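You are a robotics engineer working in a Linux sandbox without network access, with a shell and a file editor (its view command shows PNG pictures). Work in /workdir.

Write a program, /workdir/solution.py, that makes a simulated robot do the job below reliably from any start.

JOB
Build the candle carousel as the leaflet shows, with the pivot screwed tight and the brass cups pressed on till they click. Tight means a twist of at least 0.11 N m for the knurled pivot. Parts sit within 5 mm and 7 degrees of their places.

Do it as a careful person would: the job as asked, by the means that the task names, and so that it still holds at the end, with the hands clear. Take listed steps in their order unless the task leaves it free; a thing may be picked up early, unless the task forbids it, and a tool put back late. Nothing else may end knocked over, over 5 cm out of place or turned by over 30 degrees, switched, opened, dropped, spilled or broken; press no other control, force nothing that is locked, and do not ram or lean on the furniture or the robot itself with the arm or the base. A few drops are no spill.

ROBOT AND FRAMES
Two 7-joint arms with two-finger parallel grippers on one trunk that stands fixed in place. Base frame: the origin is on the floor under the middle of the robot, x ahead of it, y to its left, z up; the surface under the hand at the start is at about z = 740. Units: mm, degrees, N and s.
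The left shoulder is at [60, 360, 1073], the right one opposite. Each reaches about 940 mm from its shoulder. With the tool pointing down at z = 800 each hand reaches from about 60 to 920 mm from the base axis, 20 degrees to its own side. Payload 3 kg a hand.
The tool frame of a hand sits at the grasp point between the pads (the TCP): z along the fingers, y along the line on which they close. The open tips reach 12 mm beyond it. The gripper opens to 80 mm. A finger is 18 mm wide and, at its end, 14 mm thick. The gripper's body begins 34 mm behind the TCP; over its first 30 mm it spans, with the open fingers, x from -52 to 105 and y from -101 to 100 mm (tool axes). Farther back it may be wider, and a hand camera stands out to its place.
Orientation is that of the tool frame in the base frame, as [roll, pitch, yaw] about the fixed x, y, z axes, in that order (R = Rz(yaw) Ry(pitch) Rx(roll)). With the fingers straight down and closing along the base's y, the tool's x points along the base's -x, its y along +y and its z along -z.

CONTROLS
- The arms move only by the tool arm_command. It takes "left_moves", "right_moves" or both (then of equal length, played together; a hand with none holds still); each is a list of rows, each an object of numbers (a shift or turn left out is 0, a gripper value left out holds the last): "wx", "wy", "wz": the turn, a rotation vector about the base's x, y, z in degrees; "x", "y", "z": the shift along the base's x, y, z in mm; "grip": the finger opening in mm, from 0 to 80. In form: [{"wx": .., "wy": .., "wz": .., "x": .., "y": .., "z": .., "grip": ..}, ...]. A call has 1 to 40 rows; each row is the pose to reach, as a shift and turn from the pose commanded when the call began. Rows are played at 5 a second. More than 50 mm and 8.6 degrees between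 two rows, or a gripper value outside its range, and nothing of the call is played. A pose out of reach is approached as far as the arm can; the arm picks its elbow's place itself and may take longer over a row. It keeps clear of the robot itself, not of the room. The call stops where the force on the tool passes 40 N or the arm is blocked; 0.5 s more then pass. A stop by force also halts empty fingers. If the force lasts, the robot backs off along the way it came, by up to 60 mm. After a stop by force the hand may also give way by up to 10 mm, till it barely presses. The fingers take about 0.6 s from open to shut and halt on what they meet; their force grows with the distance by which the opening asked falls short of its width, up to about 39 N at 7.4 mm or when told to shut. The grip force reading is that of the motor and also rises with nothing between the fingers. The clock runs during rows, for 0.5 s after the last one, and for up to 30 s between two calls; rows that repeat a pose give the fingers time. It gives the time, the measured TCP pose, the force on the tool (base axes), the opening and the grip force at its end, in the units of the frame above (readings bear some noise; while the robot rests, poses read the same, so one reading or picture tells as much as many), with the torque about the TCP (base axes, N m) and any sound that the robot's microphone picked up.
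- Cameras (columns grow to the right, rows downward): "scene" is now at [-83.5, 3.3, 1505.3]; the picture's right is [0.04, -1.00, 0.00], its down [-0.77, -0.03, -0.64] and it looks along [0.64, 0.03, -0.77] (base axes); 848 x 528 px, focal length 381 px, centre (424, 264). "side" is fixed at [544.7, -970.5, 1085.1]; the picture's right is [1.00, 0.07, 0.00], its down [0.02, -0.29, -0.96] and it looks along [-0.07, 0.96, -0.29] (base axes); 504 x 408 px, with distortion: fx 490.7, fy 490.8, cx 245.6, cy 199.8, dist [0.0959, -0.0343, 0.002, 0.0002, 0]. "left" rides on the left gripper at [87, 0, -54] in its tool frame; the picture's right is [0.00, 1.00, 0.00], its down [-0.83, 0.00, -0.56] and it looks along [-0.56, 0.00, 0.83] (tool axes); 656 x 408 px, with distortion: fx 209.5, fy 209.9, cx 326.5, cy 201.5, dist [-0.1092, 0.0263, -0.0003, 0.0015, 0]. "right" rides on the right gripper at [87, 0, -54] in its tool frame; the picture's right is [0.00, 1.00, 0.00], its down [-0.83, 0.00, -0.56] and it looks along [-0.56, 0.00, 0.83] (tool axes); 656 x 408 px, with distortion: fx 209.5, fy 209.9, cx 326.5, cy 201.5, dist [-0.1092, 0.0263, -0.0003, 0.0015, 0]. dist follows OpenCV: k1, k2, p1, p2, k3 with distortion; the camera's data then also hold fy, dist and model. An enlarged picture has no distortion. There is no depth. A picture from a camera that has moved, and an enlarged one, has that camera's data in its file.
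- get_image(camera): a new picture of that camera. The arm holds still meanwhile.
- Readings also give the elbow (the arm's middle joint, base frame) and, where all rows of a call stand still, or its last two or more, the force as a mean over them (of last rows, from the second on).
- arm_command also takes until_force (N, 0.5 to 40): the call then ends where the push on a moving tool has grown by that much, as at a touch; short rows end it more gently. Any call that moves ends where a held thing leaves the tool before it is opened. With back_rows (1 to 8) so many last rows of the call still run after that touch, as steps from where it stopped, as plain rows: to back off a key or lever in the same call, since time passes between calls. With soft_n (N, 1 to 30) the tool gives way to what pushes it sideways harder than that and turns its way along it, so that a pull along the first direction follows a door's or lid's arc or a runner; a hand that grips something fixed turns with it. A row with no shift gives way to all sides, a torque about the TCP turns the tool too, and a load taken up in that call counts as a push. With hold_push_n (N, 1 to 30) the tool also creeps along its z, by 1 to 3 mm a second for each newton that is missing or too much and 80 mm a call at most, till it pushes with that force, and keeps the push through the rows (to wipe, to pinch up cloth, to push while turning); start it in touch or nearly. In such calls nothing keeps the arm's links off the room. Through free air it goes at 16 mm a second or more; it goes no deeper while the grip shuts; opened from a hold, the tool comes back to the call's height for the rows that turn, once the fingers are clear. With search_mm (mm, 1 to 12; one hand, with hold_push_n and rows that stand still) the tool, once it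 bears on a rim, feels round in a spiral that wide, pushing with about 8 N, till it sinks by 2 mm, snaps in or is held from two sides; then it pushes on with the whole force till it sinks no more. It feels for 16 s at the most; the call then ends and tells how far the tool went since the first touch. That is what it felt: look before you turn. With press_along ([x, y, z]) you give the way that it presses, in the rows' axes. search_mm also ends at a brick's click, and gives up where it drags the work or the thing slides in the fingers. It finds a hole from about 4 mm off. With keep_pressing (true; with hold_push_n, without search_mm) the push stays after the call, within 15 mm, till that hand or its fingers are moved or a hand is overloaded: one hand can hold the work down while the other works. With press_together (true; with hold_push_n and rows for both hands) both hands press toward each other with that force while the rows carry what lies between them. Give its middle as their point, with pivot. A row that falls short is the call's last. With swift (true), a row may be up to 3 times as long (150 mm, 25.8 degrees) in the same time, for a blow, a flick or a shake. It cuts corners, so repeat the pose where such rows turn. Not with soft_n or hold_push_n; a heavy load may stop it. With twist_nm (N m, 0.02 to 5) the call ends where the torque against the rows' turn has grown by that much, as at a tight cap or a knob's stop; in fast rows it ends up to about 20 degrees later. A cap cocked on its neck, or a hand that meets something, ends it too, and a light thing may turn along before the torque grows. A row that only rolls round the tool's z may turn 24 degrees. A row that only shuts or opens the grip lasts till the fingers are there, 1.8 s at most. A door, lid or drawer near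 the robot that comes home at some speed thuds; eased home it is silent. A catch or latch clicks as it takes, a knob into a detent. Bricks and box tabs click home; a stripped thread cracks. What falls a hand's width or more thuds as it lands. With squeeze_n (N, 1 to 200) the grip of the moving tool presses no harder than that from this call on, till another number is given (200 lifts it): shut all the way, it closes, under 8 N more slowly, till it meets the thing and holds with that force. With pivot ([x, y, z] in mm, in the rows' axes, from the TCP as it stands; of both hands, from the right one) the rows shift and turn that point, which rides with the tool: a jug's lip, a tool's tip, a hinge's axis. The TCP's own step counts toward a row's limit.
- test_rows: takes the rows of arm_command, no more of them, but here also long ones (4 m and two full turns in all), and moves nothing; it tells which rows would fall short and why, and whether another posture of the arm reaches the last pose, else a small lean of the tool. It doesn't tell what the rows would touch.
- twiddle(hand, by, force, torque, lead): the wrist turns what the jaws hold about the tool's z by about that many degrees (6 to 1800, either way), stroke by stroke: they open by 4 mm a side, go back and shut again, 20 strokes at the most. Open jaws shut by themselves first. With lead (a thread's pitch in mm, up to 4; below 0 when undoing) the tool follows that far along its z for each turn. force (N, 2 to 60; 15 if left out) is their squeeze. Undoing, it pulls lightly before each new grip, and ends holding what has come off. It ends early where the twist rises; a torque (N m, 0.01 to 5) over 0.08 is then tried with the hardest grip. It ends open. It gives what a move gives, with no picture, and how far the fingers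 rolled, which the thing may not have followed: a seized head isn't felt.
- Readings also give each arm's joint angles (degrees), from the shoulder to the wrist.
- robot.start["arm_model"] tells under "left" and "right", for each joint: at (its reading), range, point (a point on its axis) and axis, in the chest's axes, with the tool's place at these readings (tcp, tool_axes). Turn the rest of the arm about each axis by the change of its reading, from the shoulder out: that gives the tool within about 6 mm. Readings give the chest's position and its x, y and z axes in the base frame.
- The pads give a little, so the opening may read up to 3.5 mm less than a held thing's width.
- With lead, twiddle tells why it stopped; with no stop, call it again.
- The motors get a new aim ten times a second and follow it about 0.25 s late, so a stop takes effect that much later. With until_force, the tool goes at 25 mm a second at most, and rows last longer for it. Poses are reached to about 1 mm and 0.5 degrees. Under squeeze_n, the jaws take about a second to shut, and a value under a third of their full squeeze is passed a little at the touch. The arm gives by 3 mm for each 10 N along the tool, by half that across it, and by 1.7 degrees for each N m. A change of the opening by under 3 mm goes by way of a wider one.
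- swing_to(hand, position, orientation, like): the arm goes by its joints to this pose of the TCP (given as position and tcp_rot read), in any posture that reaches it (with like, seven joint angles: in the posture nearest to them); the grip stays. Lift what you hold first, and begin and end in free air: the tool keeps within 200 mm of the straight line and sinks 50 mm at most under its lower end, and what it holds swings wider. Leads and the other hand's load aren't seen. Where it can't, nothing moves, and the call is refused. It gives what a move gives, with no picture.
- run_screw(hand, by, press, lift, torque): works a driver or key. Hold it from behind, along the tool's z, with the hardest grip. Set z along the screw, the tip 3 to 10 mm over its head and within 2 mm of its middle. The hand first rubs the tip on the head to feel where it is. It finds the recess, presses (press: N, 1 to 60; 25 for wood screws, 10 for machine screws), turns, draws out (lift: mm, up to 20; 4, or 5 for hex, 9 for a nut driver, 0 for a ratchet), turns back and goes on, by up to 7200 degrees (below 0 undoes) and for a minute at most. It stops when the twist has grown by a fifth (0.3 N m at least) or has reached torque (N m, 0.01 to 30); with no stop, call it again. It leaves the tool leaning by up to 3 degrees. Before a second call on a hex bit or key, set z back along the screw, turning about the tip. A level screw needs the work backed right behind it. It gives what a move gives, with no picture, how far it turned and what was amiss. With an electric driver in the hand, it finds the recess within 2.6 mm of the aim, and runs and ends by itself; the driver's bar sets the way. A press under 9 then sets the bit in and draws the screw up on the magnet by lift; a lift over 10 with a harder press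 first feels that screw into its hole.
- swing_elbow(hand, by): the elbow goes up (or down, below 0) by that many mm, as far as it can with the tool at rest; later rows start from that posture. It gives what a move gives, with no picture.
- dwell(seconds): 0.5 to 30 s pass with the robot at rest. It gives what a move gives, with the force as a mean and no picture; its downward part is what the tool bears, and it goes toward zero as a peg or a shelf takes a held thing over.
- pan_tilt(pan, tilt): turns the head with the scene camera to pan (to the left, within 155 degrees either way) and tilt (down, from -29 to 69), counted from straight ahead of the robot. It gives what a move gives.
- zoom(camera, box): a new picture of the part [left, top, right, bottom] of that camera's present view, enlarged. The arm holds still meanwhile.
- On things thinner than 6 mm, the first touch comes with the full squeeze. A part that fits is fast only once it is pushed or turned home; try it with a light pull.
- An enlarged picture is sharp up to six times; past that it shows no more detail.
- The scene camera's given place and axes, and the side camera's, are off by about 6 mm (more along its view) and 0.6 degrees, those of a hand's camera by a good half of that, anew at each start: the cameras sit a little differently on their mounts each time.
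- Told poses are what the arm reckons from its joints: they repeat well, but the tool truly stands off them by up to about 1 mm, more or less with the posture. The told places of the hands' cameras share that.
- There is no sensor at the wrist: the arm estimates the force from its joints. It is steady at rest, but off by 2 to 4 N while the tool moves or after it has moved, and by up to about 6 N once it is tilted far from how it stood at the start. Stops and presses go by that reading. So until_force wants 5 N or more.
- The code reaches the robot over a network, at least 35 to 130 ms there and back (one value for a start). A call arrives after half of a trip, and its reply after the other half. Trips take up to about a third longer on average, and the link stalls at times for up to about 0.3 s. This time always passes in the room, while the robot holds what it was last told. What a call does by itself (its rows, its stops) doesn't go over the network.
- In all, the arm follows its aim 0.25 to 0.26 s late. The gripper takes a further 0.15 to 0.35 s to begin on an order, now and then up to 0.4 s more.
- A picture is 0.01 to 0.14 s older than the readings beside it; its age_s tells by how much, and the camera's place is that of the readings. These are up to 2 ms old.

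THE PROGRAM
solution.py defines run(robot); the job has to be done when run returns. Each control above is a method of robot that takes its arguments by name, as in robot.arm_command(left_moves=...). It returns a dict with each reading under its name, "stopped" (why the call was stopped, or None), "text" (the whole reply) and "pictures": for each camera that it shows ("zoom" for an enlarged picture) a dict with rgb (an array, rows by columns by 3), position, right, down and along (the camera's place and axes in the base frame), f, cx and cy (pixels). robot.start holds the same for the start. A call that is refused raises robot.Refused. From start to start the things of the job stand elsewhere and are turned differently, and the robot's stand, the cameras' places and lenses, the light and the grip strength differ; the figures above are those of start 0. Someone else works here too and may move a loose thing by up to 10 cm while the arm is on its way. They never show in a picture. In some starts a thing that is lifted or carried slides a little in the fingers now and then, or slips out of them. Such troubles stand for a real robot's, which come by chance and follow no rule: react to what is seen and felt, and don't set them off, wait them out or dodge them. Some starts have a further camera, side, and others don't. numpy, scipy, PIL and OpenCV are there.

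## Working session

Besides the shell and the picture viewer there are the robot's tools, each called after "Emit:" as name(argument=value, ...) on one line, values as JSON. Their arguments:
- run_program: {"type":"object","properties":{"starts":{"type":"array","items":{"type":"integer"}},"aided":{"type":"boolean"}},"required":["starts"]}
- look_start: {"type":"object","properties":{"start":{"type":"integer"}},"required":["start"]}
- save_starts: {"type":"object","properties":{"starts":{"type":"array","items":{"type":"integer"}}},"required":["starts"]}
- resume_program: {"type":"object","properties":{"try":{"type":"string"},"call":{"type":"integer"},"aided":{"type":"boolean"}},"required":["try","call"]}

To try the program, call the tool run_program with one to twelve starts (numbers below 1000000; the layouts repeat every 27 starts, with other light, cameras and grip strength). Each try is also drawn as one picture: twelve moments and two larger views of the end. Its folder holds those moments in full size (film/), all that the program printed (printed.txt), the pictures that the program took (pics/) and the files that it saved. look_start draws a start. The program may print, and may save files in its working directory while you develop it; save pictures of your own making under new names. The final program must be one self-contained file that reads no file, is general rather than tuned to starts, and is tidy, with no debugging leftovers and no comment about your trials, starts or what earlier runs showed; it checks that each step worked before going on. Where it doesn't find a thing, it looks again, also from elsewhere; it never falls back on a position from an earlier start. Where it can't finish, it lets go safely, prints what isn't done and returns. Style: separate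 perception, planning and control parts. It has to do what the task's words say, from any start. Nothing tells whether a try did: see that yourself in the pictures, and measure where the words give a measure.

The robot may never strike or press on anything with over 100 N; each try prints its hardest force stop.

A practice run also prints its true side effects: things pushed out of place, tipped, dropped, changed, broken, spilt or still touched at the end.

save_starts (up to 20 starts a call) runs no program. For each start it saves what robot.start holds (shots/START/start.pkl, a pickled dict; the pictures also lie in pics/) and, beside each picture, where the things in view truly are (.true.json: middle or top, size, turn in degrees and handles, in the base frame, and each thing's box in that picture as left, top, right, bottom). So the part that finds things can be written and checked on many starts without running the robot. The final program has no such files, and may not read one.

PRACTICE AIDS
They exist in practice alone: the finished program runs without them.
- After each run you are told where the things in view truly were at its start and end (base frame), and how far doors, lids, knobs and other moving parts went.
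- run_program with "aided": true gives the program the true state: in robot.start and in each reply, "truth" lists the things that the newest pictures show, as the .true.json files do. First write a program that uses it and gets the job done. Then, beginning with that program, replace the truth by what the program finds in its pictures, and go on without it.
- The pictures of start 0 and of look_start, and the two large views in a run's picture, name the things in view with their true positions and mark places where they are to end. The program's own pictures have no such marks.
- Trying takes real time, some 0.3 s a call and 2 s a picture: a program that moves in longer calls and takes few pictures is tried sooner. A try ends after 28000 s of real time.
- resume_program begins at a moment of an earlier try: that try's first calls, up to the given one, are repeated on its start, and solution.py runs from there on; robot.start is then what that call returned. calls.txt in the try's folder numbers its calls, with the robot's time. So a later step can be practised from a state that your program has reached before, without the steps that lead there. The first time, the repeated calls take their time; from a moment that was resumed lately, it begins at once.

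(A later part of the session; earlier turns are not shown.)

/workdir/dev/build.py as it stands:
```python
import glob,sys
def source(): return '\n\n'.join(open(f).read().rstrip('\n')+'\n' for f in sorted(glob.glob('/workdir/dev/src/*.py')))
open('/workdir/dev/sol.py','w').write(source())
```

```bash
cd /workdir/dev; cat src/f_plan.py
```

```text
# ======================================================================================
# Planning: grasps and routes
# ======================================================================================

HOVER = 55.0          # how far back along its fingers the hand looks before it closes in
PICK_GAP, PUT_GAP = 11.0, 7.0   # by how much the fingers open wider than the part
ROLLS = {roll: turn(roll * X, VANE_AXIS) for roll in range(-44, 45, 11)}


@functools.lru_cache(maxsize=64)
def hand_cloud(opening):
    """Points on the hand, and the distance that each has to keep."""
    solids = hand_shape(opening).solids
    spacings, margins = [4, 4, 5, 6, 6] * 2 + [12] * len(HAND_BODY), [0.5, 0.5, 2, 3, 3] * 2 + [5] * len(HAND_BODY)
    clouds = [solid.cloud(spacing) for solid, spacing in zip(solids, spacings)]
    return np.vstack(clouds), np.repeat(margins, [len(cloud) for cloud in clouds])


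def likenesses(body):
    """The poses in which a part is the same as it is now."""
    kind, pose = body.shape, body.pose
    if kind is HUB and pose[2, 2] < 0:
        pose = pose @ turn(180 * X, kind.centre)
    if kind.repeat == ROUND:
        axis = pose[:3, 2]
        pose = shift(pose[:3, 3]) @ turn(swing(Z, axis)) @ turn((abs(axis[2]) < 0.99) * heading(axis) * Z)
    return np.array([pose @ turn(yaw * Z) for yaw in range(0, 360, kind.repeat)])


def nearest_likeness(body, pose):
    """The pose in which a part is the same as it is now, and turned most like `pose`."""
    relative = inverse(body.pose) @ pose
    yaw = heading((relative[0, 0] + relative[1, 1], relative[1, 0] - relative[0, 1]))
    return body.pose @ turn((yaw if body.shape.repeat == ROUND else yaw - wrap(yaw, body.shape.repeat)) * Z)


def backed(pose, distance=HOVER):
    return pose @ shift(-distance * Z)


@dataclass(eq=False)
class Reach:
    """A pose of the tool at a part or at its goal."""
    body: Body
    pose: np.ndarray
    cost: float
    opening: float = 0.0
    joints: np.ndarray = None


@dataclass(eq=False)
class Move:
    """How one arm takes a part to a goal."""
    arm: object
    pick: Reach
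    put: Reach
    grasp: Grasp
    cost: float


class Choice:
    """Reaches to choose from. Their surroundings are checked only when the best one is asked for."""

    def __init__(self, reaches, crowding):
        self.reaches = sorted((reach for reach in reaches if reach.cost < np.inf), key=lambda reach: reach.cost)
        self.crowding = crowding
        self.bound = self.reaches[0].cost if self.reaches else np.inf

    def best(self):
        best = Reach(None, None, np.inf)
        for reach in self.reaches:
            if reach.cost > best.cost - 0.1:
                break
            cost = reach.cost + self.crowding(reach)
            if cost < best.cost:
                best = Reach(reach.body, reach.pose, cost, reach.opening)
        return best


class Planner:
    """Chooses arms, grasps and routes for what the scene holds."""
    EASY = 6.0     # the cost up to which no other way is looked for

    def __init__(self, arms, scene):
        self.arms, self.scene = arms, scene
        self.shunned = []   # tool poses at which something went wrong
        self.onward = {}    # the costs of moves from free spots to seats
        self.detours = 0    # how often parts were laid down since one was last seated
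        self.resolve = 1.0  # how much the pose is favoured that the hand is lined up for
        self.daring = 0.0   # by how much the hand may come nearer to things than its margins allow

    def obstacles(self, arm, but=()):
        """What an arm has to keep clear of while the other one is parked."""
        other, = (other for other in self.arms if other is not arm)
        return self.scene.obstacles(but) + [Body(PILLAR, shift(other.kinematics.shoulder)), Body(hand_shape(80), other.rest)]

    def clearances(self, arm, poses, joints, opening, obstacles, enough, load=None):
        """How near the arm comes to each obstacle in these poses."""
        points, margins = hand_cloud(round(opening))
        if load:
            points = np.vstack([points, moved(load.pose, load.shape.cloud)])
            margins = np.pad(margins, (0, len(points) - len(margins)))
        forearm = arm.kinematics.forearm(joints)
        points = np.vstack([moved(pose, points) for pose in poses] + [forearm])
        margins = np.r_[np.tile(margins, len(poses)), np.full(len(forearm), Kinematics.GIRTH)]
        low, high = (points - margins[:, None]).min(0), (points + margins[:, None]).max(0)
        for body in obstacles:
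            if norm(np.clip(body.centre, low, high) - body.centre) < body.shape.radius + enough:
                yield body.clearance(points, margins, enough)

    def crowding(self, arm, poses, joints, opening, obstacles):
        """A cost for passing close by things, inf for touching one."""
        cost = 0.0
        for clearance in self.clearances(arm, poses, joints, opening, obstacles, 6.0):
            if clearance < -self.daring:
                return np.inf
            cost += (1 - clearance / 6) ** 2
        return cost

    def hindrance(self, arm, reach, poses):
        """A cost for poses on the way that are out of reach, meet the wall or come needlessly near the vanes."""
        joints, strains = arm.kinematics.inverse(poses)
        joints = np.vstack([reach.joints, joints[strains < np.inf]])
        vanes = [] if isinstance(reach.body, Seat) else self.scene.seats_of(HUB)[0].fixtures()
        to_wall, to_vanes = (min(self.clearances(arm, poses, joints, reach.opening, bodies, enough), default=enough)
                             for bodies, enough in (([self.scene.wall], 0), (vanes, 45)))
        return 2 * np.isinf(strains).sum() - to_wall / 4 + (45 - to_vanes) / 20

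    def price(self, arm, reaches):
        """Adds the arm's strain to each reach's cost. The pose that the hand is lined up for is cheaper."""
        if not reaches:
            return
        poses = np.array([reach.pose for reach in reaches])
        joints, costs = arm.kinematics.inverse(poses)
        costs += abs(joints[:, 6] - arm.joints[6]) / 700 + (1 + poses[:, 2, 2]) ** 2 * (3 + 2 * poses[:, 2, 2])
        costs += ((poses[:, 1, 3] - arm.kinematics.shoulder[1]) / 600) ** 4

        def like(pose, mm, degrees):
            cosines = ((poses[:, :3, :3] * pose[:3, :3]).sum((1, 2)) - 0.999) / 2
            return (norm(poses[:, :3, 3] - pose[:3, 3], axis=1) < mm) & (cosines > np.cos(np.radians(degrees)))
        costs += 0.7 * (1 - self.resolve * like(backed(arm.aim, -HOVER), 30, 18))
        costs += sum(1.5 * like(pose, 15, 18) + 1.0 * like(pose, 6, 180) for pose in self.shunned)
        for reach, angles, cost in zip(reaches, joints, costs):
            reach.joints, reach.cost = angles, reach.cost + cost

    def choices(self, arm, groups, rise, but=()):
        """A choice for each group of reaches. The hand comes along its fingers and leaves upward, or the reverse."""
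        obstacles = self.obstacles(arm, but)

        def crowding(reach):
            poses = [shift(z * Z) @ reach.pose for z in rise] + [backed(reach.pose, 20)]
            poses += [shift(z * Z) @ backed(reach.pose) for z in (0, 60, 120)]
            cost = self.crowding(arm, poses, reach.joints[None], reach.opening, obstacles)
            return cost + (cost < np.inf and self.hindrance(arm, reach, [poses[1], *poses[3:5]]))
        self.price(arm, [reach for group in groups for reach in group])
        return [Choice(group, crowding) for group in groups]

    def picks(self, arm, part, ways):
        """For each grasp, where the hand may take the part; each of the `ways` is a skew and a gap of the fingers.

        A vane's square arm rolls straight between the pads from up to 22 degrees; from more it is likely to jam
        and has to be laid down again. Askew pads swing it round as they close.
        """
        kind, burden = part.shape, self.burden(part)
        groups = [[] for _ in kind.grasps]
        for skew, room in ways:
            poses = turn(skew * Z, moved(part.pose, 17 * X)) @ likenesses(part)
            if skew and not (kind is VANE and self.swings_freely(part, poses[0])):
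                continue
            for group, grasp in zip(groups, kind.grasps):
                opening = grasp.width + room
                for roll in ROLLS if kind is VANE and grasp.firm else [0] * (not skew):
                    cost = burden + (roll / 25) ** 2 + 3 * (abs(roll) > 22) + (skew / 25) ** 2 + 1.5 * (room != PICK_GAP)
                    group += [Reach(part, pose, cost, opening) for pose in poses @ (ROLLS[roll] @ grasp.hold)
                              if pose[2, 2] < -0.3 and abs(pose[2, 1]) < 0.5]
        return self.choices(arm, groups, (0, 25))

    def puts(self, arm, goals, grasps, but=()):
        """For each grasp, where the hand may set the part down. `goals` gives each goal's cost."""
        poses, kind = {goal: likenesses(goal) for goal in goals}, next(iter(goals)).shape
        groups = [[Reach(goal, pose, cost, grasp.width + (PUT_GAP if isinstance(goal, Seat) else PICK_GAP))
                   for goal, cost in goals.items() for pose in poses[goal] @ grasp.hold
                   if pose[2, 2] < 0 and (grasp.firm if isinstance(goal, Seat) else abs(pose[2, 1]) < 0.6)]
                  for grasp in grasps]
        return self.choices(arm, groups, (1.5, kind.depth + 12), but)

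    def swings_freely(self, part, pose):
        """Whether a lying part meets nothing on its way to another pose."""
        path = np.vstack([moved(blend(part.pose, pose, share), part.shape.cloud) for share in (0.3, 0.65, 1)]) + 3 * Z
        return all(body.clearance(path, np.zeros(len(path)), 1) > 0 for body in self.scene.obstacles([part]))

    def burden(self, part):
        """A cost for other parts that lie on this one, and a bonus if it lies in the way on the carousel."""
        cloud = moved(part.pose, part.shape.cloud)
        path = np.vstack([cloud + z * Z for z in (5, 10, 15, 20, 30)])
        covering = [other.clearance(path, np.zeros(len(path)), 1) < 0.5 for other in self.scene.loose if other is not part]
        return 3 * sum(covering) - 2 * (norm((part.centre - self.scene.base.centre)[:2]) < BASE.radius)

    def cheapest(self, parts, goals, ways=((0, PICK_GAP),)):
        """The best move of one of these parts to one of these goals, or None."""
        options = []
        for arm in self.arms:
            picks = zip(*(self.picks(arm, part, ways) for part in parts))
            usable = {grasp: choices for grasp, choices in zip(parts[0].shape.grasps, picks)
                      if any(pick.best.body if len(goals) > 6 else pick.reaches for pick in choices)}
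            puts = self.puts(arm, goals, usable, parts if len(parts) == 1 else ())
            options += [(grasp.dislike + pick.bound + put.bound, arm, pick, put, grasp)
                        for grasp, put in zip(usable, puts) for pick in usable[grasp]]
        moves = []
        for bound, arm, pick, put, grasp in sorted(options, key=lambda option: option[0]):
            if bound >= min([np.inf] + [move.cost for move in moves]) - 0.15 * len(moves):
                break
            if pick.best.body and put.best.body:
                moves.append(Move(arm, pick.best, put.best, grasp, grasp.dislike + pick.best.cost + put.best.cost))
        return min(moves, key=lambda move: move.cost, default=None)

    def seats(self, kind):
        """The free seats for a kind, each with a cost for tipping the hub."""
        return {seat: 1.5 * seat.imbalance() ** 2 - 1 * (kind is VANE) for seat in self.scene.free_seats(kind)}

    def next_move(self, parts, due):
        """The best move to a seat, if their kind is due; else to a spot from where the part can be taken better."""
        kind = parts[0].shape
        goals = self.seats(kind) if kind is due else {}
        direct = goals and self.cheapest(parts, goals)
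        if direct and direct.cost < self.EASY:
            return direct
        ways = [(0, 4.5)] + [(skew, PICK_GAP + 0.45 * abs(skew)) for skew in (0, 10, -10, 25, -25, 38, -38, 48, -48)]
        return self.cheapest(parts, {**goals, **self.relays(kind)}, ways)

    def clearing_move(self, parts):
        """A move that takes a neighbour of another kind away from parts that can't be got at, or None."""
        ranges = {other: min(norm(other.centre - part.centre) - other.shape.radius for part in parts)
                  for other in self.scene.loose if other.shape is not parts[0].shape}
        moves = (self.next_move([other], None) for other in sorted(ranges, key=ranges.get) if ranges[other] < 90)
        return next(filter(None, moves), None)

    def unloading(self, arm, meant=None):
        """Where an arm can put its load as it holds it, or None.

        That is a seat if the load was `meant` for one, else a free spot near the one that it was meant for.
        """
        kind, holds = arm.load.shape, [Grasp(inverse(arm.load.pose), arm.load_width)]
        if isinstance(meant, Seat):
            put = self.puts(arm, self.seats(kind), holds)[0].best
            return put if put.body else self.unloading(arm)
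        goals = {goal: cost + (norm(goal.centre - meant.centre) / 100 if meant else 0)
                 for goal, cost in self.relays(kind).items()}
        put = goals and self.puts(arm, goals, holds)[0].best
        return put if put and put.body else None

    def best_spin(self, parts):
        """The cost of the best move to a seat, and by how much to turn the turntable before it."""
        turntable = self.scene.seats_of(TURNTABLE)[0]
        offset, options = turntable.offset, []
        for angle in (0, 120, -120) if parts[0].shape is CACTUS else (0,):
            turntable.offset = offset @ turn(angle * Z)
            move = self.cheapest(parts, self.seats(parts[0].shape))
            options.append((move.cost + abs(angle) / 120 if move else np.inf, angle))
        turntable.offset = offset
        return min(options, key=lambda option: option[0])

    def relays(self, kind):
        """Ways to lay a part down, each with a cost that takes in the move on to a free seat."""
        goals = {}

        def lying(spot, yaw, pitch, roll, height):
            body = Body(kind, shift(spot) @ turn(yaw * Z) @ turn(pitch * Y) @ turn(roll * X) @ shift(-kind.centre))
            return Body(kind, shift((height - self.scene.height(body)) * Z) @ body.pose)
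        for (cost, spot), (roll, pitch, drop, settled) in itertools.product(self.free_spots(kind), kind.lies):
            for yaw in range(0, 360, 45) if roll or pitch else (0,):
                key = kind.name, len(self.scene.free_seats(kind)), *spot.round(), settled, yaw * bool(settled)
                if key not in self.onward and (kind is not VANE or abs(settled) < 45):
                    self.onward[key] = self.best_spin([lying(spot, yaw, kind.lies[0][1], settled, 0)])[0]
                dislike = 1 + 2.5 * self.detours + cost + drop / 5 + abs(roll - settled) / 40
                goals[lying(spot, yaw, pitch, roll, drop)] = dislike + min(self.onward.get(key, np.inf), 15 + abs(settled) / 5)
        return goals

    def free_spots(self, kind):
        """Places on the tray, within both arms' reach, where a part can be laid down; each with a cost."""
        scene, spots = self.scene, []
        for x, y in itertools.product(range(-150, 91, 30), range(-360, 361, 30)):
            spot = moved(scene.origin, (x, y, -BASE_HEIGHT))
            room = min(body.clearance(spot + np.outer((5, 15), Z), np.zeros(2), 90) for body in scene.things())
            ranges = np.array([norm((spot - arm.kinematics.shoulder)[:2]) for arm in self.arms])
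            if room > kind.half[:2].max() + 10:
                overhung = max(0, 2 - norm(spot - scene.base.centre) / 130)
                spots.append((1 - room / 90 + overhung + np.clip(abs(ranges - 520) - 220, 0, None).sum() / 40, spot))
        chosen = []
        for cost, spot in sorted(spots, key=lambda entry: entry[0]):
            if len(chosen) < 3 and all(norm(spot - other) > 80 for _, other in chosen):
                chosen.append((cost, spot))
        return chosen

    def turning(self, seat, grasps, angle):
        """An arm and a hold with which a seated part can be turned by an angle, or None."""
        options, obstacles = [], {arm: self.obstacles(arm) for arm in self.arms}
        arc = np.array([turn(share * angle * Z, seat.pose[:3, 3]) for share in np.linspace(0, 1, 6)])
        starts = [(pose @ grasp.hold, grasp.dislike) for pose in likenesses(seat) for grasp in grasps]
        for arm in self.arms:
            joints, strains = arm.kinematics.inverse(np.vstack([arc @ start for start, _ in starts]))
            options += [(dislike + strain.max(), arm, start, angles)
                        for (start, dislike), angles, strain in zip(starts, joints.reshape(-1, 6, 7), strains.reshape(-1, 6))
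                        if strain.max() < np.inf and abs(np.diff(angles, axis=0)).max() < 90]
        best, least = None, np.inf
        for cost, arm, start, angles in sorted(options, key=lambda option: option[0]):
            if cost > least - 0.5:
                break
            cost += self.crowding(arm, [*(arc @ start), backed(start)], angles, grasps[0].width + PUT_GAP, obstacles[arm])
            cost += sum(1.5 * (max(gap(start, pose)) < 20) for pose in self.shunned)
            if cost < least:
                best, least = (arm, start), cost
        return best

    def cramped(self, arm):
        """Whether the elbow may meet the wall. It swings out behind the shoulder when rows draw the hand in."""
        return self.scene.wall.clearance(arm.kinematics.shoulder[None], np.zeros(1), 300) < 300

    def needs_unwinding(self, arm, goal):
        """Whether a cramped arm has to turn its shoulder far for a goal that lies close to it."""
        joints = arm.kinematics.inverse([shift(max(0, 1000 - goal[2, 3]) * Z) @ goal])[0][0]
        wound = abs(arm.joints[0]) > abs(joints[0]) + 15 or abs(arm.joints[2]) > 20
        return self.cramped(arm) and joints[1] < 3 and wound

    def route(self, arm, goal, opening):
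        """Rows that take the hand up, round the shoulder and down to a goal, as low as is safe; or None."""
        obstacles = self.obstacles(arm) + [Body(hand_shape(80), other.pose) for other in self.arms if other is not arm]
        best, most = None, -np.inf
        for level in np.arange(min(arm.aim[2, 3], goal[2, 3]), 1290, 30):
            across = sweep(arm, *(shift(max(0, level - pose[2, 3]) * Z) @ pose for pose in (arm.aim, goal)))
            joints, strains = arm.kinematics.inverse(across)
            room = min(self.clearances(arm, across, joints, max(opening, arm.opening), obstacles, 25, arm.load), default=25)
            room -= 20 * np.isinf(strains[1:]).any()
            if room > most + 1:
                best, most = steps(arm.aim, across[0], 35, 8) + across + steps(across[-1], goal, 30, 8), room
            if room >= 25:
                break
        return best if most > -10 else None


def sweep(arm, start, goal):
    """Rows from start to goal round the shoulder, with the wrist turning the way that its range allows."""
    shoulder = arm.kinematics.shoulder
    leans, yaws = lean_and_yaw(np.array([start, goal]))
    first, last = (np.r_[lean, yaw, heading(pose[:3, 3] - shoulder), norm((pose[:3, 3] - shoulder)[:2]), pose[2, 3]]
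                   for lean, yaw, pose in zip(leans, yaws, (start, goal)))
    wrists = arm.kinematics.inverse([start, goal])[0][:, 6]
    wanted = last[4] - first[4] - arm.kinematics.sense * (wrists[1] - arm.joints[6] - wrap(wrists[0] - arm.joints[6]))
    last[3] = first[3] + wanted + wrap(last[3] - first[3] - wanted)

    def pose(values):
        yaw, bearing, radius, z = values[3:]
        place = moved(turn(bearing * Z), (radius, 0, 0)) + (*shoulder[:2], z)
        return shift(place) @ turn(values[:3]) @ turn(yaw * Z) @ DOWN
    samples = [pose(values) for values in np.linspace(first, last, 13)]
    longest = np.max([gap(a, b) for a, b in zip(samples, samples[1:])], axis=0)
    return [pose(values) for values in np.linspace(first, last, int(12 * (longest / (42, 8)).max()) + 2)]
```

```bash
cd /workdir/dev; cat src/e_kin.py; cat ed.py
```

```text
# ======================================================================================
# Planning: kinematics
# ======================================================================================

def lean_and_yaw(poses):
    """Splits tool poses into a lean (a level rotation vector) after a yaw from the pose DOWN."""
    x, z = poses[..., :3, 0], poses[..., :3, 2]
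    axis = np.cross(-Z, z)
    sine = norm(axis, axis=-1, keepdims=True)
    upright = x[..., :2] + z[..., :2] * x[..., 2:] / np.maximum(1 - z[..., 2:], 1e-6)
    return (axis / np.maximum(sine, 1e-9) * np.degrees(np.arctan2(sine, -z[..., 2:])),
            np.degrees(np.arctan2(-upright[..., 1], -upright[..., 0])))


class Kinematics:
    """One arm's joints, from the model that the robot gives at the start. Works on many poses at once."""
    STRETCHED = 32.0   # the elbow's bend below which the arm is too near its full stretch
    GIRTH = 78.0

    def __init__(self, model, chest):
        self.home = np.array(model["at"])
        self.low, self.high = np.array(model["range"], float).T
        self.low[3] = self.STRETCHED
        self.points = moved(chest, model["point"])
        self.axes = np.array([unit(chest[:3, :3] @ axis) for axis in model["axis"]])
        self.tool = chest @ frame(np.array(model["tool_axes"]).T, model["tcp"])
        self.skews = np.array([np.cross(np.eye(3), axis) for axis in self.axes])
        self.shoulder = self.points[0]
        self.left = np.cross(Z, self.tool[:3, 3] - self.shoulder)
        self.sense = np.sign(self.axes[0, 2])   # the two arms count their joints' angles in mirror image

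    def forward(self, joints):
        """The tool's poses, and a point and the direction of each joint's axis."""
        a = np.radians(joints - self.home)[..., None, None]
        links = np.tile(np.eye(4), (len(joints), 7, 1, 1))
        links[..., :3, :3] += np.sin(a) * self.skews + (1 - np.cos(a)) * (self.skews @ self.skews)
        links[..., :3, 3] = self.points - (links[..., :3, :3] @ self.points[..., None])[..., 0]
        for i in range(1, 7):
            links[:, i] = links[:, i - 1] @ links[:, i]
        points = (links[..., :3, :3] @ self.points[..., None])[..., 0] + links[..., :3, 3]
        return links[:, 6] @ self.tool, points, (links[..., :3, :3] @ self.axes[..., None])[..., 0]

    def rough(self, poses):
        """Joint angles as if the whole arm lay in one upright plane."""
        fingers = poses[:, :3, 2]
        reach = poses[:, :3, 3] - 210 * fingers - self.shoulder
        bearing = np.arctan2(reach[:, 1], reach[:, 0])
        lean = np.arctan2(fingers[:, 0] * np.cos(bearing) + fingers[:, 1] * np.sin(bearing), -fingers[:, 2])
        out, up = norm(reach[:, :2], axis=1) - 88 * np.cos(lean), reach[:, 2] - 88 * np.sin(lean)
        fold = np.degrees(np.arccos(np.minimum(np.hypot(out, up) / 720, 0.98)))
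        shoulder, elbow = 75 - np.degrees(np.arctan2(up, out)) - 1.1 * fold, 27 + 2 * fold
        wrist, bearing = np.maximum(180 - shoulder - elbow - np.degrees(lean), 20), np.degrees(bearing)
        return np.c_[self.sense * bearing, shoulder, 0 * fold, elbow, 0 * fold, wrist,
                     self.sense * (bearing - lean_and_yaw(poses)[1])]

    def inverse(self, poses):
        """Joint angles with the elbow up, and the strain of each posture (inf: out of reach)."""
        poses = np.asarray(poses)
        joints = self.rough(poses)
        ease = np.array([1, 1, 0.3, 1, 1, 1, 1])
        for _ in range(16):
            tool, points, axes = self.forward(joints)
            twist = np.cross(tool[:, :3, :3], poses[:, :3, :3], axis=1).sum(2) / 2
            error = np.c_[poses[:, :3, 3] - tool[:, :3, 3], 4 * np.degrees(twist)]
            slope = np.concatenate([np.radians(np.cross(axes, tool[:, None, :3, 3] - points)), 4 * axes], 2) * ease[:, None]
            change = ease * (slope @ np.linalg.solve(slope.transpose(0, 2, 1) @ slope + 0.02 * np.eye(6), error[..., None]))[..., 0]
            joints += change / np.maximum(abs(change).max(1, keepdims=True) / 25, 1)
            joints[:, 3] = np.maximum(joints[:, 3], self.STRETCHED)
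        middle = (self.low + self.high) / 2
        joints = middle + wrap(joints - middle)
        spare = np.minimum(joints - self.low, self.high - joints)
        strain = (np.clip(1 - spare / (28, 28, 28, 37, 28, 28, 34), 0, 1) ** 2).sum(1) * 2 + (joints[:, 4] / 110) ** 4
        return joints, np.where((norm(error, axis=1) < 1) & (spare.min(1) > 4), strain, np.inf)

    def spine(self, joints):
        """Points along the arm's middle, from the shoulder to the wrist."""
        tool, points, _ = self.forward(joints)
        corners = points[:, 0], points[:, 2], points[:, 3], points[:, 4], points[:, 6] - 107 * tool[:, :3, 2]
        return np.concatenate([np.linspace(a, b, count, False, axis=1) for a, b, count in
                               zip(corners, corners[1:], (3, 1, 4, 1))] + [corners[-1][:, None]], 1)

    def forearm(self, joints):
        """The middles of balls of radius GIRTH that hold the arm from the elbow on. It bulges to one side."""
        spine, sideways = self.spine(joints), self.forward(joints)[2][:, 5:6] * np.sign(self.axes[5] @ self.left)
        return np.concatenate([spine[:, 4:], spine[:, 6:9] + 62 * sideways], 1).reshape(-1, 3)
import subprocess
def sub(name,*pairs):
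    import glob
    p=glob.glob(f'/workdir/dev/src/{name}*.py')[0] if len(name)==1 else '/workdir/dev/'+name
    s=open(p).read()
    for a,b in zip(pairs[::2],pairs[1::2]):
        if isinstance(a,tuple):
            i=s.index(a[0]); j=s.index(a[1],i+1) if a[1] else len(s); s=s[:i]+b+s[j:]
        else:
            assert s.count(a)==1,(s.count(a),a)
            s=s.replace(a,b)
    open(p,'w').write(s); subprocess.run(['python','/workdir/dev/build.py'])
```

```bash
cd /workdir/dev; cat src/c_vision.py
```

```text
# ======================================================================================
# Perception: pictures, and fitting shapes to their edges
# ======================================================================================

ANY = (-9, 9)
COLOURS = {  # ranges of log(red / green), log(green / blue) and log(brightness)
    "pink": ((0.24, 1.0), (-0.5, -0.06), (3.2, 9)),
    "brass": ((0.0, 0.95), (0.58, 9), (2.8, 9)),
    "sheen": ((-0.08, 0.16), (0.25, 9), (3.3, 9)),
    "walnut": ((0.13, 0.85), (0.06, 0.8), (2.8, 9)),
    "pine": ((0.08, 0.62), (0.2, 0.95), (3.3, 9)),
    "clay": ((0.4, 1.4), (0.15, 1.1), (2.8, 9)),
    "green": ((-2, -0.3), (0.3, 1.5), ANY),
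    "mint": ((-0.42, -0.07), (0.0, 0.27), (3.6, 9)),
    "mat": ((-0.14, 0.1), (-0.25, 0.0), (3.4, 9)),
    "white": ((-0.08, 0.12), (-0.08, 0.1), (4.3, 9)),
    "steel": ((-0.25, 0.25), (-0.2, 0.25), ANY),
    "grey": ((-0.15, 0.2), (-0.15, 0.12), (4.0, 9)),
    "tin": (ANY, ANY, ANY),
    "rubber": ((-0.25, 0.25), (-0.25, 0.25), (-9, 4.2)),
}


def likeness(rgb, stuff):
    """From 0 to 1: how well colours agree with a material."""
    logs = np.log(rgb + np.float32(6))
    brightness = logs.max(-1)
    fading = 1 + 3 * np.maximum(brightness - 5.38, 0)   # colours pale where the picture is nearly white
    values = (logs[..., 0] - logs[..., 1]) * fading, (logs[..., 1] - logs[..., 2]) * fading, brightness
    inside = np.min([np.minimum(v - low, high - v) for v, (low, high) in zip(values, COLOURS[stuff])], axis=0)
    return np.clip(0.5 + inside / 0.08, likeness(rgb, "sheen") if stuff == "brass" else 0, 1)


@dataclass(eq=False)
class Standpoint:
    """A camera's pose (x right, y down, z along) and how far off it may be (mm, degrees)."""
    pose: np.ndarray
    slack: tuple = (0.01, 0.001)


class View:
    """A picture without distortion; `screens` are the bodies that may hide things in it."""

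    def __init__(self, picture, standpoint, balance=(1, 1, 1), screens=()):
        self.rgb = cv2.GaussianBlur(picture["rgb"].astype(np.float32) * np.float32(balance), (0, 0), 0.6)
        self.f, self.middle = picture["f"], np.array([picture["cx"], picture["cy"]]) - 0.5
        self.size = np.array(self.rgb.shape[1::-1])
        self.standpoint, self.screens = standpoint, list(screens)

    @property
    def eye(self):
        return self.standpoint.pose[:3, 3]

    def local(self, points):
        return (points - self.eye) @ self.standpoint.pose[:3, :3]

    def pixels(self, points):
        q = self.local(points)
        return q[..., :2] / np.maximum(q[..., 2:], 1) * self.f + self.middle

    def rays(self, pixels):
        flat = (np.asarray(pixels, float) - self.middle) / self.f
        return np.concatenate([flat, np.ones_like(flat[..., :1])], -1) @ self.standpoint.pose[:3, :3].T

    def on_level(self, pixels, z):
        rays = self.rays(pixels)
        return self.eye + rays * (z - self.eye[2]) / np.minimum(rays[..., 2:], -1e-3)

    def scale(self, point):
        """Pixels for each mm at a point."""
        return self.f / max(self.local(point)[2], 20)

    def contains(self, pixels, margin=0):
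        return ((pixels >= margin) & (pixels <= self.size - 1 - margin)).all(-1)

    def clipped(self, starts, ends):
        """Cuts straight lines down to what lies within the picture; that may be a single point."""
        (left, top), (right, bottom) = (4 - self.middle) / self.f, (self.size - 5 - self.middle) / self.f
        walls = np.array([(1, 0, -left), (0, 1, -top), (-1, 0, right), (0, -1, bottom)]).T
        a, b = self.local(starts) @ walls, self.local(ends) @ walls
        crossing = a / (a - b + 1e-12)
        first = np.where(a < 0, np.where(b < 0, 1, crossing), 0).max(1, keepdims=True)
        last = np.maximum(np.where(b < 0, np.where(a < 0, 0, crossing), 1).min(1, keepdims=True), first)
        return starts + first * (ends - starts), starts + last * (ends - starts)

    def colours(self, pixels):
        grid = np.float32(pixels).reshape(len(pixels), -1, 2)
        found = cv2.remap(self.rgb, grid, None, cv2.INTER_LINEAR, borderMode=cv2.BORDER_REPLICATE)
        return found.reshape(*np.shape(pixels)[:-1], 3)

    def shrunk(self, factor):
        small = copy.copy(self)
        small.rgb = cv2.resize(self.rgb, None, fx=factor, fy=factor, interpolation=cv2.INTER_AREA)
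        small.f, small.middle = self.f * factor, (self.middle + 0.5) * factor - 0.5
        small.size = np.array(small.rgb.shape[1::-1])
        return small

    def hiding(self, body, others):
        """The screens and other bodies that may stand between the camera and the body."""
        bodies = [body] + [other for other in (*self.screens, *others) if other is not body]
        offsets = np.array([other.centre for other in bodies]) - self.eye
        ranges, radii = norm(offsets, axis=1), np.array([other.shape.radius + 5 for other in bodies])
        cones = np.where(radii < ranges, np.arcsin(np.minimum(radii / ranges, 1)), np.pi)
        apart = np.arccos(np.clip(offsets @ offsets[0] / ranges / ranges[0], -1, 1))
        near = (apart < cones + cones[0]) & (ranges - radii < ranges[0] + radii[0])
        return list(itertools.compress(bodies[1:], near[1:]))

    def polygons(self, body, stuff=None):
        """The body's pieces in the picture: all of them, or those of one material."""
        eye = moved(inverse(body.pose), self.eye)
        pieces = [solid.points for solid in body.shape.solids if stuff in (None, solid.stuff)]
        pieces += [mark.points for mark in body.shape.marks
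                   if mark.stuff == stuff and not mark.hole and (eye - mark.points[0]) @ mark.normal > 0]
        polygons = []
        for piece in pieces:
            q = self.local(moved(body.pose, piece))
            ahead, behind = q[q[:, 2] >= 10, None], q[None, q[:, 2] < 10]
            if len(ahead):
                cuts = ahead + (behind - ahead) * (10 - ahead[..., 2:]) / (behind - ahead)[..., 2:]
                q = np.vstack([ahead[:, 0], cuts.reshape(-1, 3)])
                polygons.append(cv2.convexHull(np.float32(q[:, :2] / q[:, 2:] * self.f + self.middle))[:, 0])
        return polygons

    def patch(self, part, size, corner=(0, 0)):
        """A mask of where a part shows its colour, with none of its other materials in front."""
        eye, mask = moved(inverse(part.pose), self.eye), painted(self.polygons(part, part.shape.colour), size, corner)
        ranges = {solid.stuff: norm(solid.centre - eye) for solid in part.shape.solids}
        for stuff, distance in ranges.items():
            if distance < ranges.get(part.shape.colour, 0):
                mask &= ~painted(self.polygons(part, stuff), size, corner)
        return mask

    def depth(self, bodies, pixels):
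        rays = self.rays(pixels)
        return np.min([np.full(len(rays), np.inf)] + [body.entry(self.eye, rays) for body in bodies], axis=0)


@dataclass(eq=False)
class Edges:
    """Points on a body's visible edges, with the picture's direction out of its material."""
    points: np.ndarray
    pixels: np.ndarray
    normals: np.ndarray
    stuffs: np.ndarray
    spacing: float                # the length of edge that each point stands for
    offsets: np.ndarray = None    # how far along the normal the picture shows the edge
    weights: np.ndarray = None    # and how clearly


def expected_edges(body, view, screens, most=260):
    """Where the body's outline and marks should show."""
    eye = moved(inverse(body.pose), view.eye)
    lines = [(*solid.outline(eye), solid.centre, solid.stuff, 1, 2) for solid in body.shape.solids if solid.stuff]
    lines += [(*mark.outline(eye), mark.points.mean(0), mark.stuff, -1 if mark.hole else 1, -4 - 9 * mark.sunk)
              for mark in body.shape.marks if unit(eye - mark.points[0]) @ mark.normal > 0.15]
    if not lines:
        return Edges(*np.zeros((4, 0, 3)), 0)
    line = np.repeat(np.arange(len(lines)), [len(entry[0]) for entry in lines])
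    starts, ends, centres, stuffs, signs, clearances = zip(*lines)
    starts, ends = moved(body.pose, np.vstack(starts)), moved(body.pose, np.vstack(ends))
    starts, ends = view.clipped(starts, ends)
    along = view.pixels(ends) - view.pixels(starts)
    lengths = norm(along, axis=1) + 1e-9
    run = np.cumsum(lengths)
    spacing = max(2.0, run[-1] / most)
    marks = np.arange(1, run[-1], spacing)
    edge = np.searchsorted(run, marks)
    points = ends[edge] + (starts[edge] - ends[edge]) * ((run[edge] - marks) / lengths[edge])[:, None]
    pixels, line = view.pixels(points), line[edge]
    normals = along[edge][:, ::-1] * [1, -1] / (norm(along[edge], axis=1, keepdims=True) + 1e-9)
    outward = pixels - view.pixels(moved(body.pose, np.array(centres)))[line]
    normals *= (np.sign((normals * outward).sum(1)) * np.array(signs)[line])[:, None]
    depth = view.local(points)[:, 2]
    seen = view.depth([body], pixels + 2.5 * normals) > depth + np.array(clearances)[line]
    both_sides = view.depth(screens, np.vstack([pixels + 3 * normals, pixels - 3 * normals]))
    seen &= both_sides.reshape(2, -1).min(0) > depth - 1
    return Edges(points[seen], pixels[seen], normals[seen], np.array(stuffs)[line][seen], spacing / view.scale(body.centre))


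def measure_edges(edges, view, reach):
    """Looks up to `reach` pixels to each side for the step from the material to what is behind it."""
    stride = max(1.0, reach / 20)
    count = int(np.ceil(reach / stride)) + 4
    at = np.arange(-count, count + 1) * stride
    line = edges.pixels[:, None] + at[:, None] * edges.normals[:, None]
    across = edges.normals[:, None, ::-1] * [1, -1]
    profile = (view.colours(line) + view.colours(line + across) + view.colours(line - across)) / 3
    step = (profile[:, 4:-2] + profile[:, 5:-1] / 2 - profile[:, 2:-4] - profile[:, 1:-5] / 2) / 4
    strength = norm(step, axis=2) + 1.5 * norm(step - step.mean(2, keepdims=True), axis=2)
    like = np.zeros(profile.shape[:2])
    for stuff in set(edges.stuffs):
        like[edges.stuffs == stuff] = likeness(profile[edges.stuffs == stuff], stuff)
    inner, outer = np.maximum(like[:, :-8], like[:, 2:-6]), np.minimum(like[:, 8:], like[:, 7:-1])
    inner = np.maximum(inner, 0.4 * (edges.stuffs == "brass")[:, None])   # its rim mirrors what is around
    before, peak, after = strength[:, :-2], strength[:, 1:-1], strength[:, 2:]
    clear = (peak >= before) * (peak >= after) * peak ** 2 / (peak ** 2 + 30) * (0.15 + 0.85 * inner) * (1 - 0.65 * outer)
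    best = (clear * peak ** 0.25 * np.exp(-0.5 * (at[4:-4] / reach) ** 2)).argmax(1)
    row = np.arange(len(best))
    before, peak, after = before[row, best], peak[row, best], after[row, best]
    fine = np.clip((after - before) / (2 * (2 * peak - before - after) + 1e-6), -0.5, 0.5)
    edges.offsets, edges.weights = at[4:-4][best] + stride * fine, clear[row, best]
    return edges


def doubt(mm, degrees, axes=np.eye(3), lever=(0, 0, 0)):
    """The weight of a pose that is known to so many mm and degrees along the given axes, at `lever` from its origin."""
    carry = np.kron(np.eye(2), axes.T)
    carry[:3, 3:] = axes.T @ np.radians(np.cross(lever, np.eye(3)))
    spread = np.r_[np.broadcast_to(mm, 3), np.broadcast_to(degrees, 3)]
    return carry.T @ np.diag(1.0 / spread ** 2) @ carry


def fit(bodies, views, reach, priors, others=()):
    """Moves the bodies, and the standpoints within their slack, till the edges match the pictures.

    The poses must be right to about `reach` mm; `priors` tell how well each is known.
    """
    standpoints = list({id(view.standpoint): view.standpoint for view in views}.values())
    movers = [*bodies, *standpoints]
    priors = [*priors, *(doubt(*s.slack) for s in standpoints)]
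    prior = np.zeros((6 * len(movers),) * 2)
    for i, block in enumerate(priors):
        prior[6 * i:6 * i + 6, 6 * i:6 * i + 6] = block
    first = [mover.pose for mover in movers]
    sights = [(view, i, body, view.hiding(body, [*bodies, *others])) for view in views for i, body in enumerate(bodies)]
    for mm in [reach * 0.6 ** i for i in range(12) if reach * 0.6 ** i > 0.55] + [0.5, 0.4]:
        slopes, offsets, weights, widths = [], [], [], []
        for view, i, body, screens in sights:
            edges = expected_edges(body, view, screens)
            if len(edges.points) < 8:
                continue
            scale = view.scale(edges.points.mean(0))
            measure_edges(edges, view, max(2.5, mm * scale))
            q = view.local(edges.points)
            pull = np.c_[edges.normals, -(edges.normals * q[:, :2]).sum(1) / q[:, 2]] * view.f / q[:, 2:]
            pull = pull @ view.standpoint.pose[:3, :3].T
            slope = np.zeros((len(q), len(prior)))
            for k, sign in ((i, 1), (movers.index(view.standpoint), -1)):
                lever = np.radians(np.cross(edges.points - movers[k].pose[:3, 3], pull))
                slope[:, 6 * k:6 * k + 6] = sign * np.c_[pull, lever]
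            noise = np.hypot(0.35, 0.1 * scale)
            slopes.append(slope)
            offsets.append(edges.offsets)
            weights.append(edges.weights / noise ** 2 * min(0.3, 30 / len(q)))
            widths.append(np.full(len(q), max(1.5 * noise, 0.3 * mm * scale)))
        if not slopes:
            break
        slope, offset, weight, width = map(np.concatenate, (slopes, offsets, weights, widths))
        strayed = np.concatenate([np.r_[m.pose[:3, 3] - p[:3, 3], turn_of(m.pose @ inverse(p))]
                                  for m, p in zip(movers, first)])
        damping = np.diag(np.tile([1, 1, 1, 0.2, 0.2, 0.2], len(movers))) * 0.3 / max(mm, 1) ** 0.5
        change = np.zeros(len(prior))
        for widen in (3, 1.5, 1, 1):
            trust = weight / (1 + ((offset - slope @ change) / (1.5 * widen * width)) ** 2) ** 2
            information = (slope.T * trust) @ slope + prior
            change = np.linalg.solve(information + damping, slope.T @ (trust * offset) - prior @ strayed)
        for mover, delta in zip(movers, change.reshape(-1, 6)):
            mover.pose = shift(delta[:3]) @ turn(delta[3:], mover.pose[:3, 3]) @ mover.pose


def agreement(body, views, others=(), mm=0.5):
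    """The share of the body's expected edges that the pictures show, and their expected length."""
    found = expected = 0.0
    for view in views:
        edges = expected_edges(body, view, view.hiding(body, others))
        if len(edges.points) >= 8:
            limit = max(1.0, mm * view.scale(body.centre))
            measure_edges(edges, view, 2.5 * limit)
            found += edges.spacing * (np.clip(edges.weights / 0.25, 0, 1) ** 2 * (abs(edges.offsets) < limit)).sum()
            expected += edges.spacing * len(edges.points)
    return found / max(expected, 1), expected


def painted(polygons, size, corner=(0, 0), grow=0):
    """A mask of the polygons, grown by so many pixels."""
    mask = np.zeros((size[1], size[0]), np.uint8)
    for polygon in polygons:
        cv2.fillConvexPoly(mask, np.int32(np.round((polygon - corner) * 4)), 1, shift=2)
    return (cv2.dilate(mask, disc(grow)) if grow else mask) > 0


def disc(radius):
    return cv2.getStructuringElement(cv2.MORPH_ELLIPSE, (2 * int(round(radius)) + 1,) * 2)


def told_pose(picture):
    u, _, vt = np.linalg.svd(np.c_[picture["right"], picture["down"], picture["along"]])
    return frame(u @ vt, picture["position"])


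def tool_pose(reading, side):
    rotation = Rotation.from_euler("xyz", reading[side + "_tcp_rot"], degrees=True).as_matrix()
    return frame(rotation, reading[side + "_position"])
```

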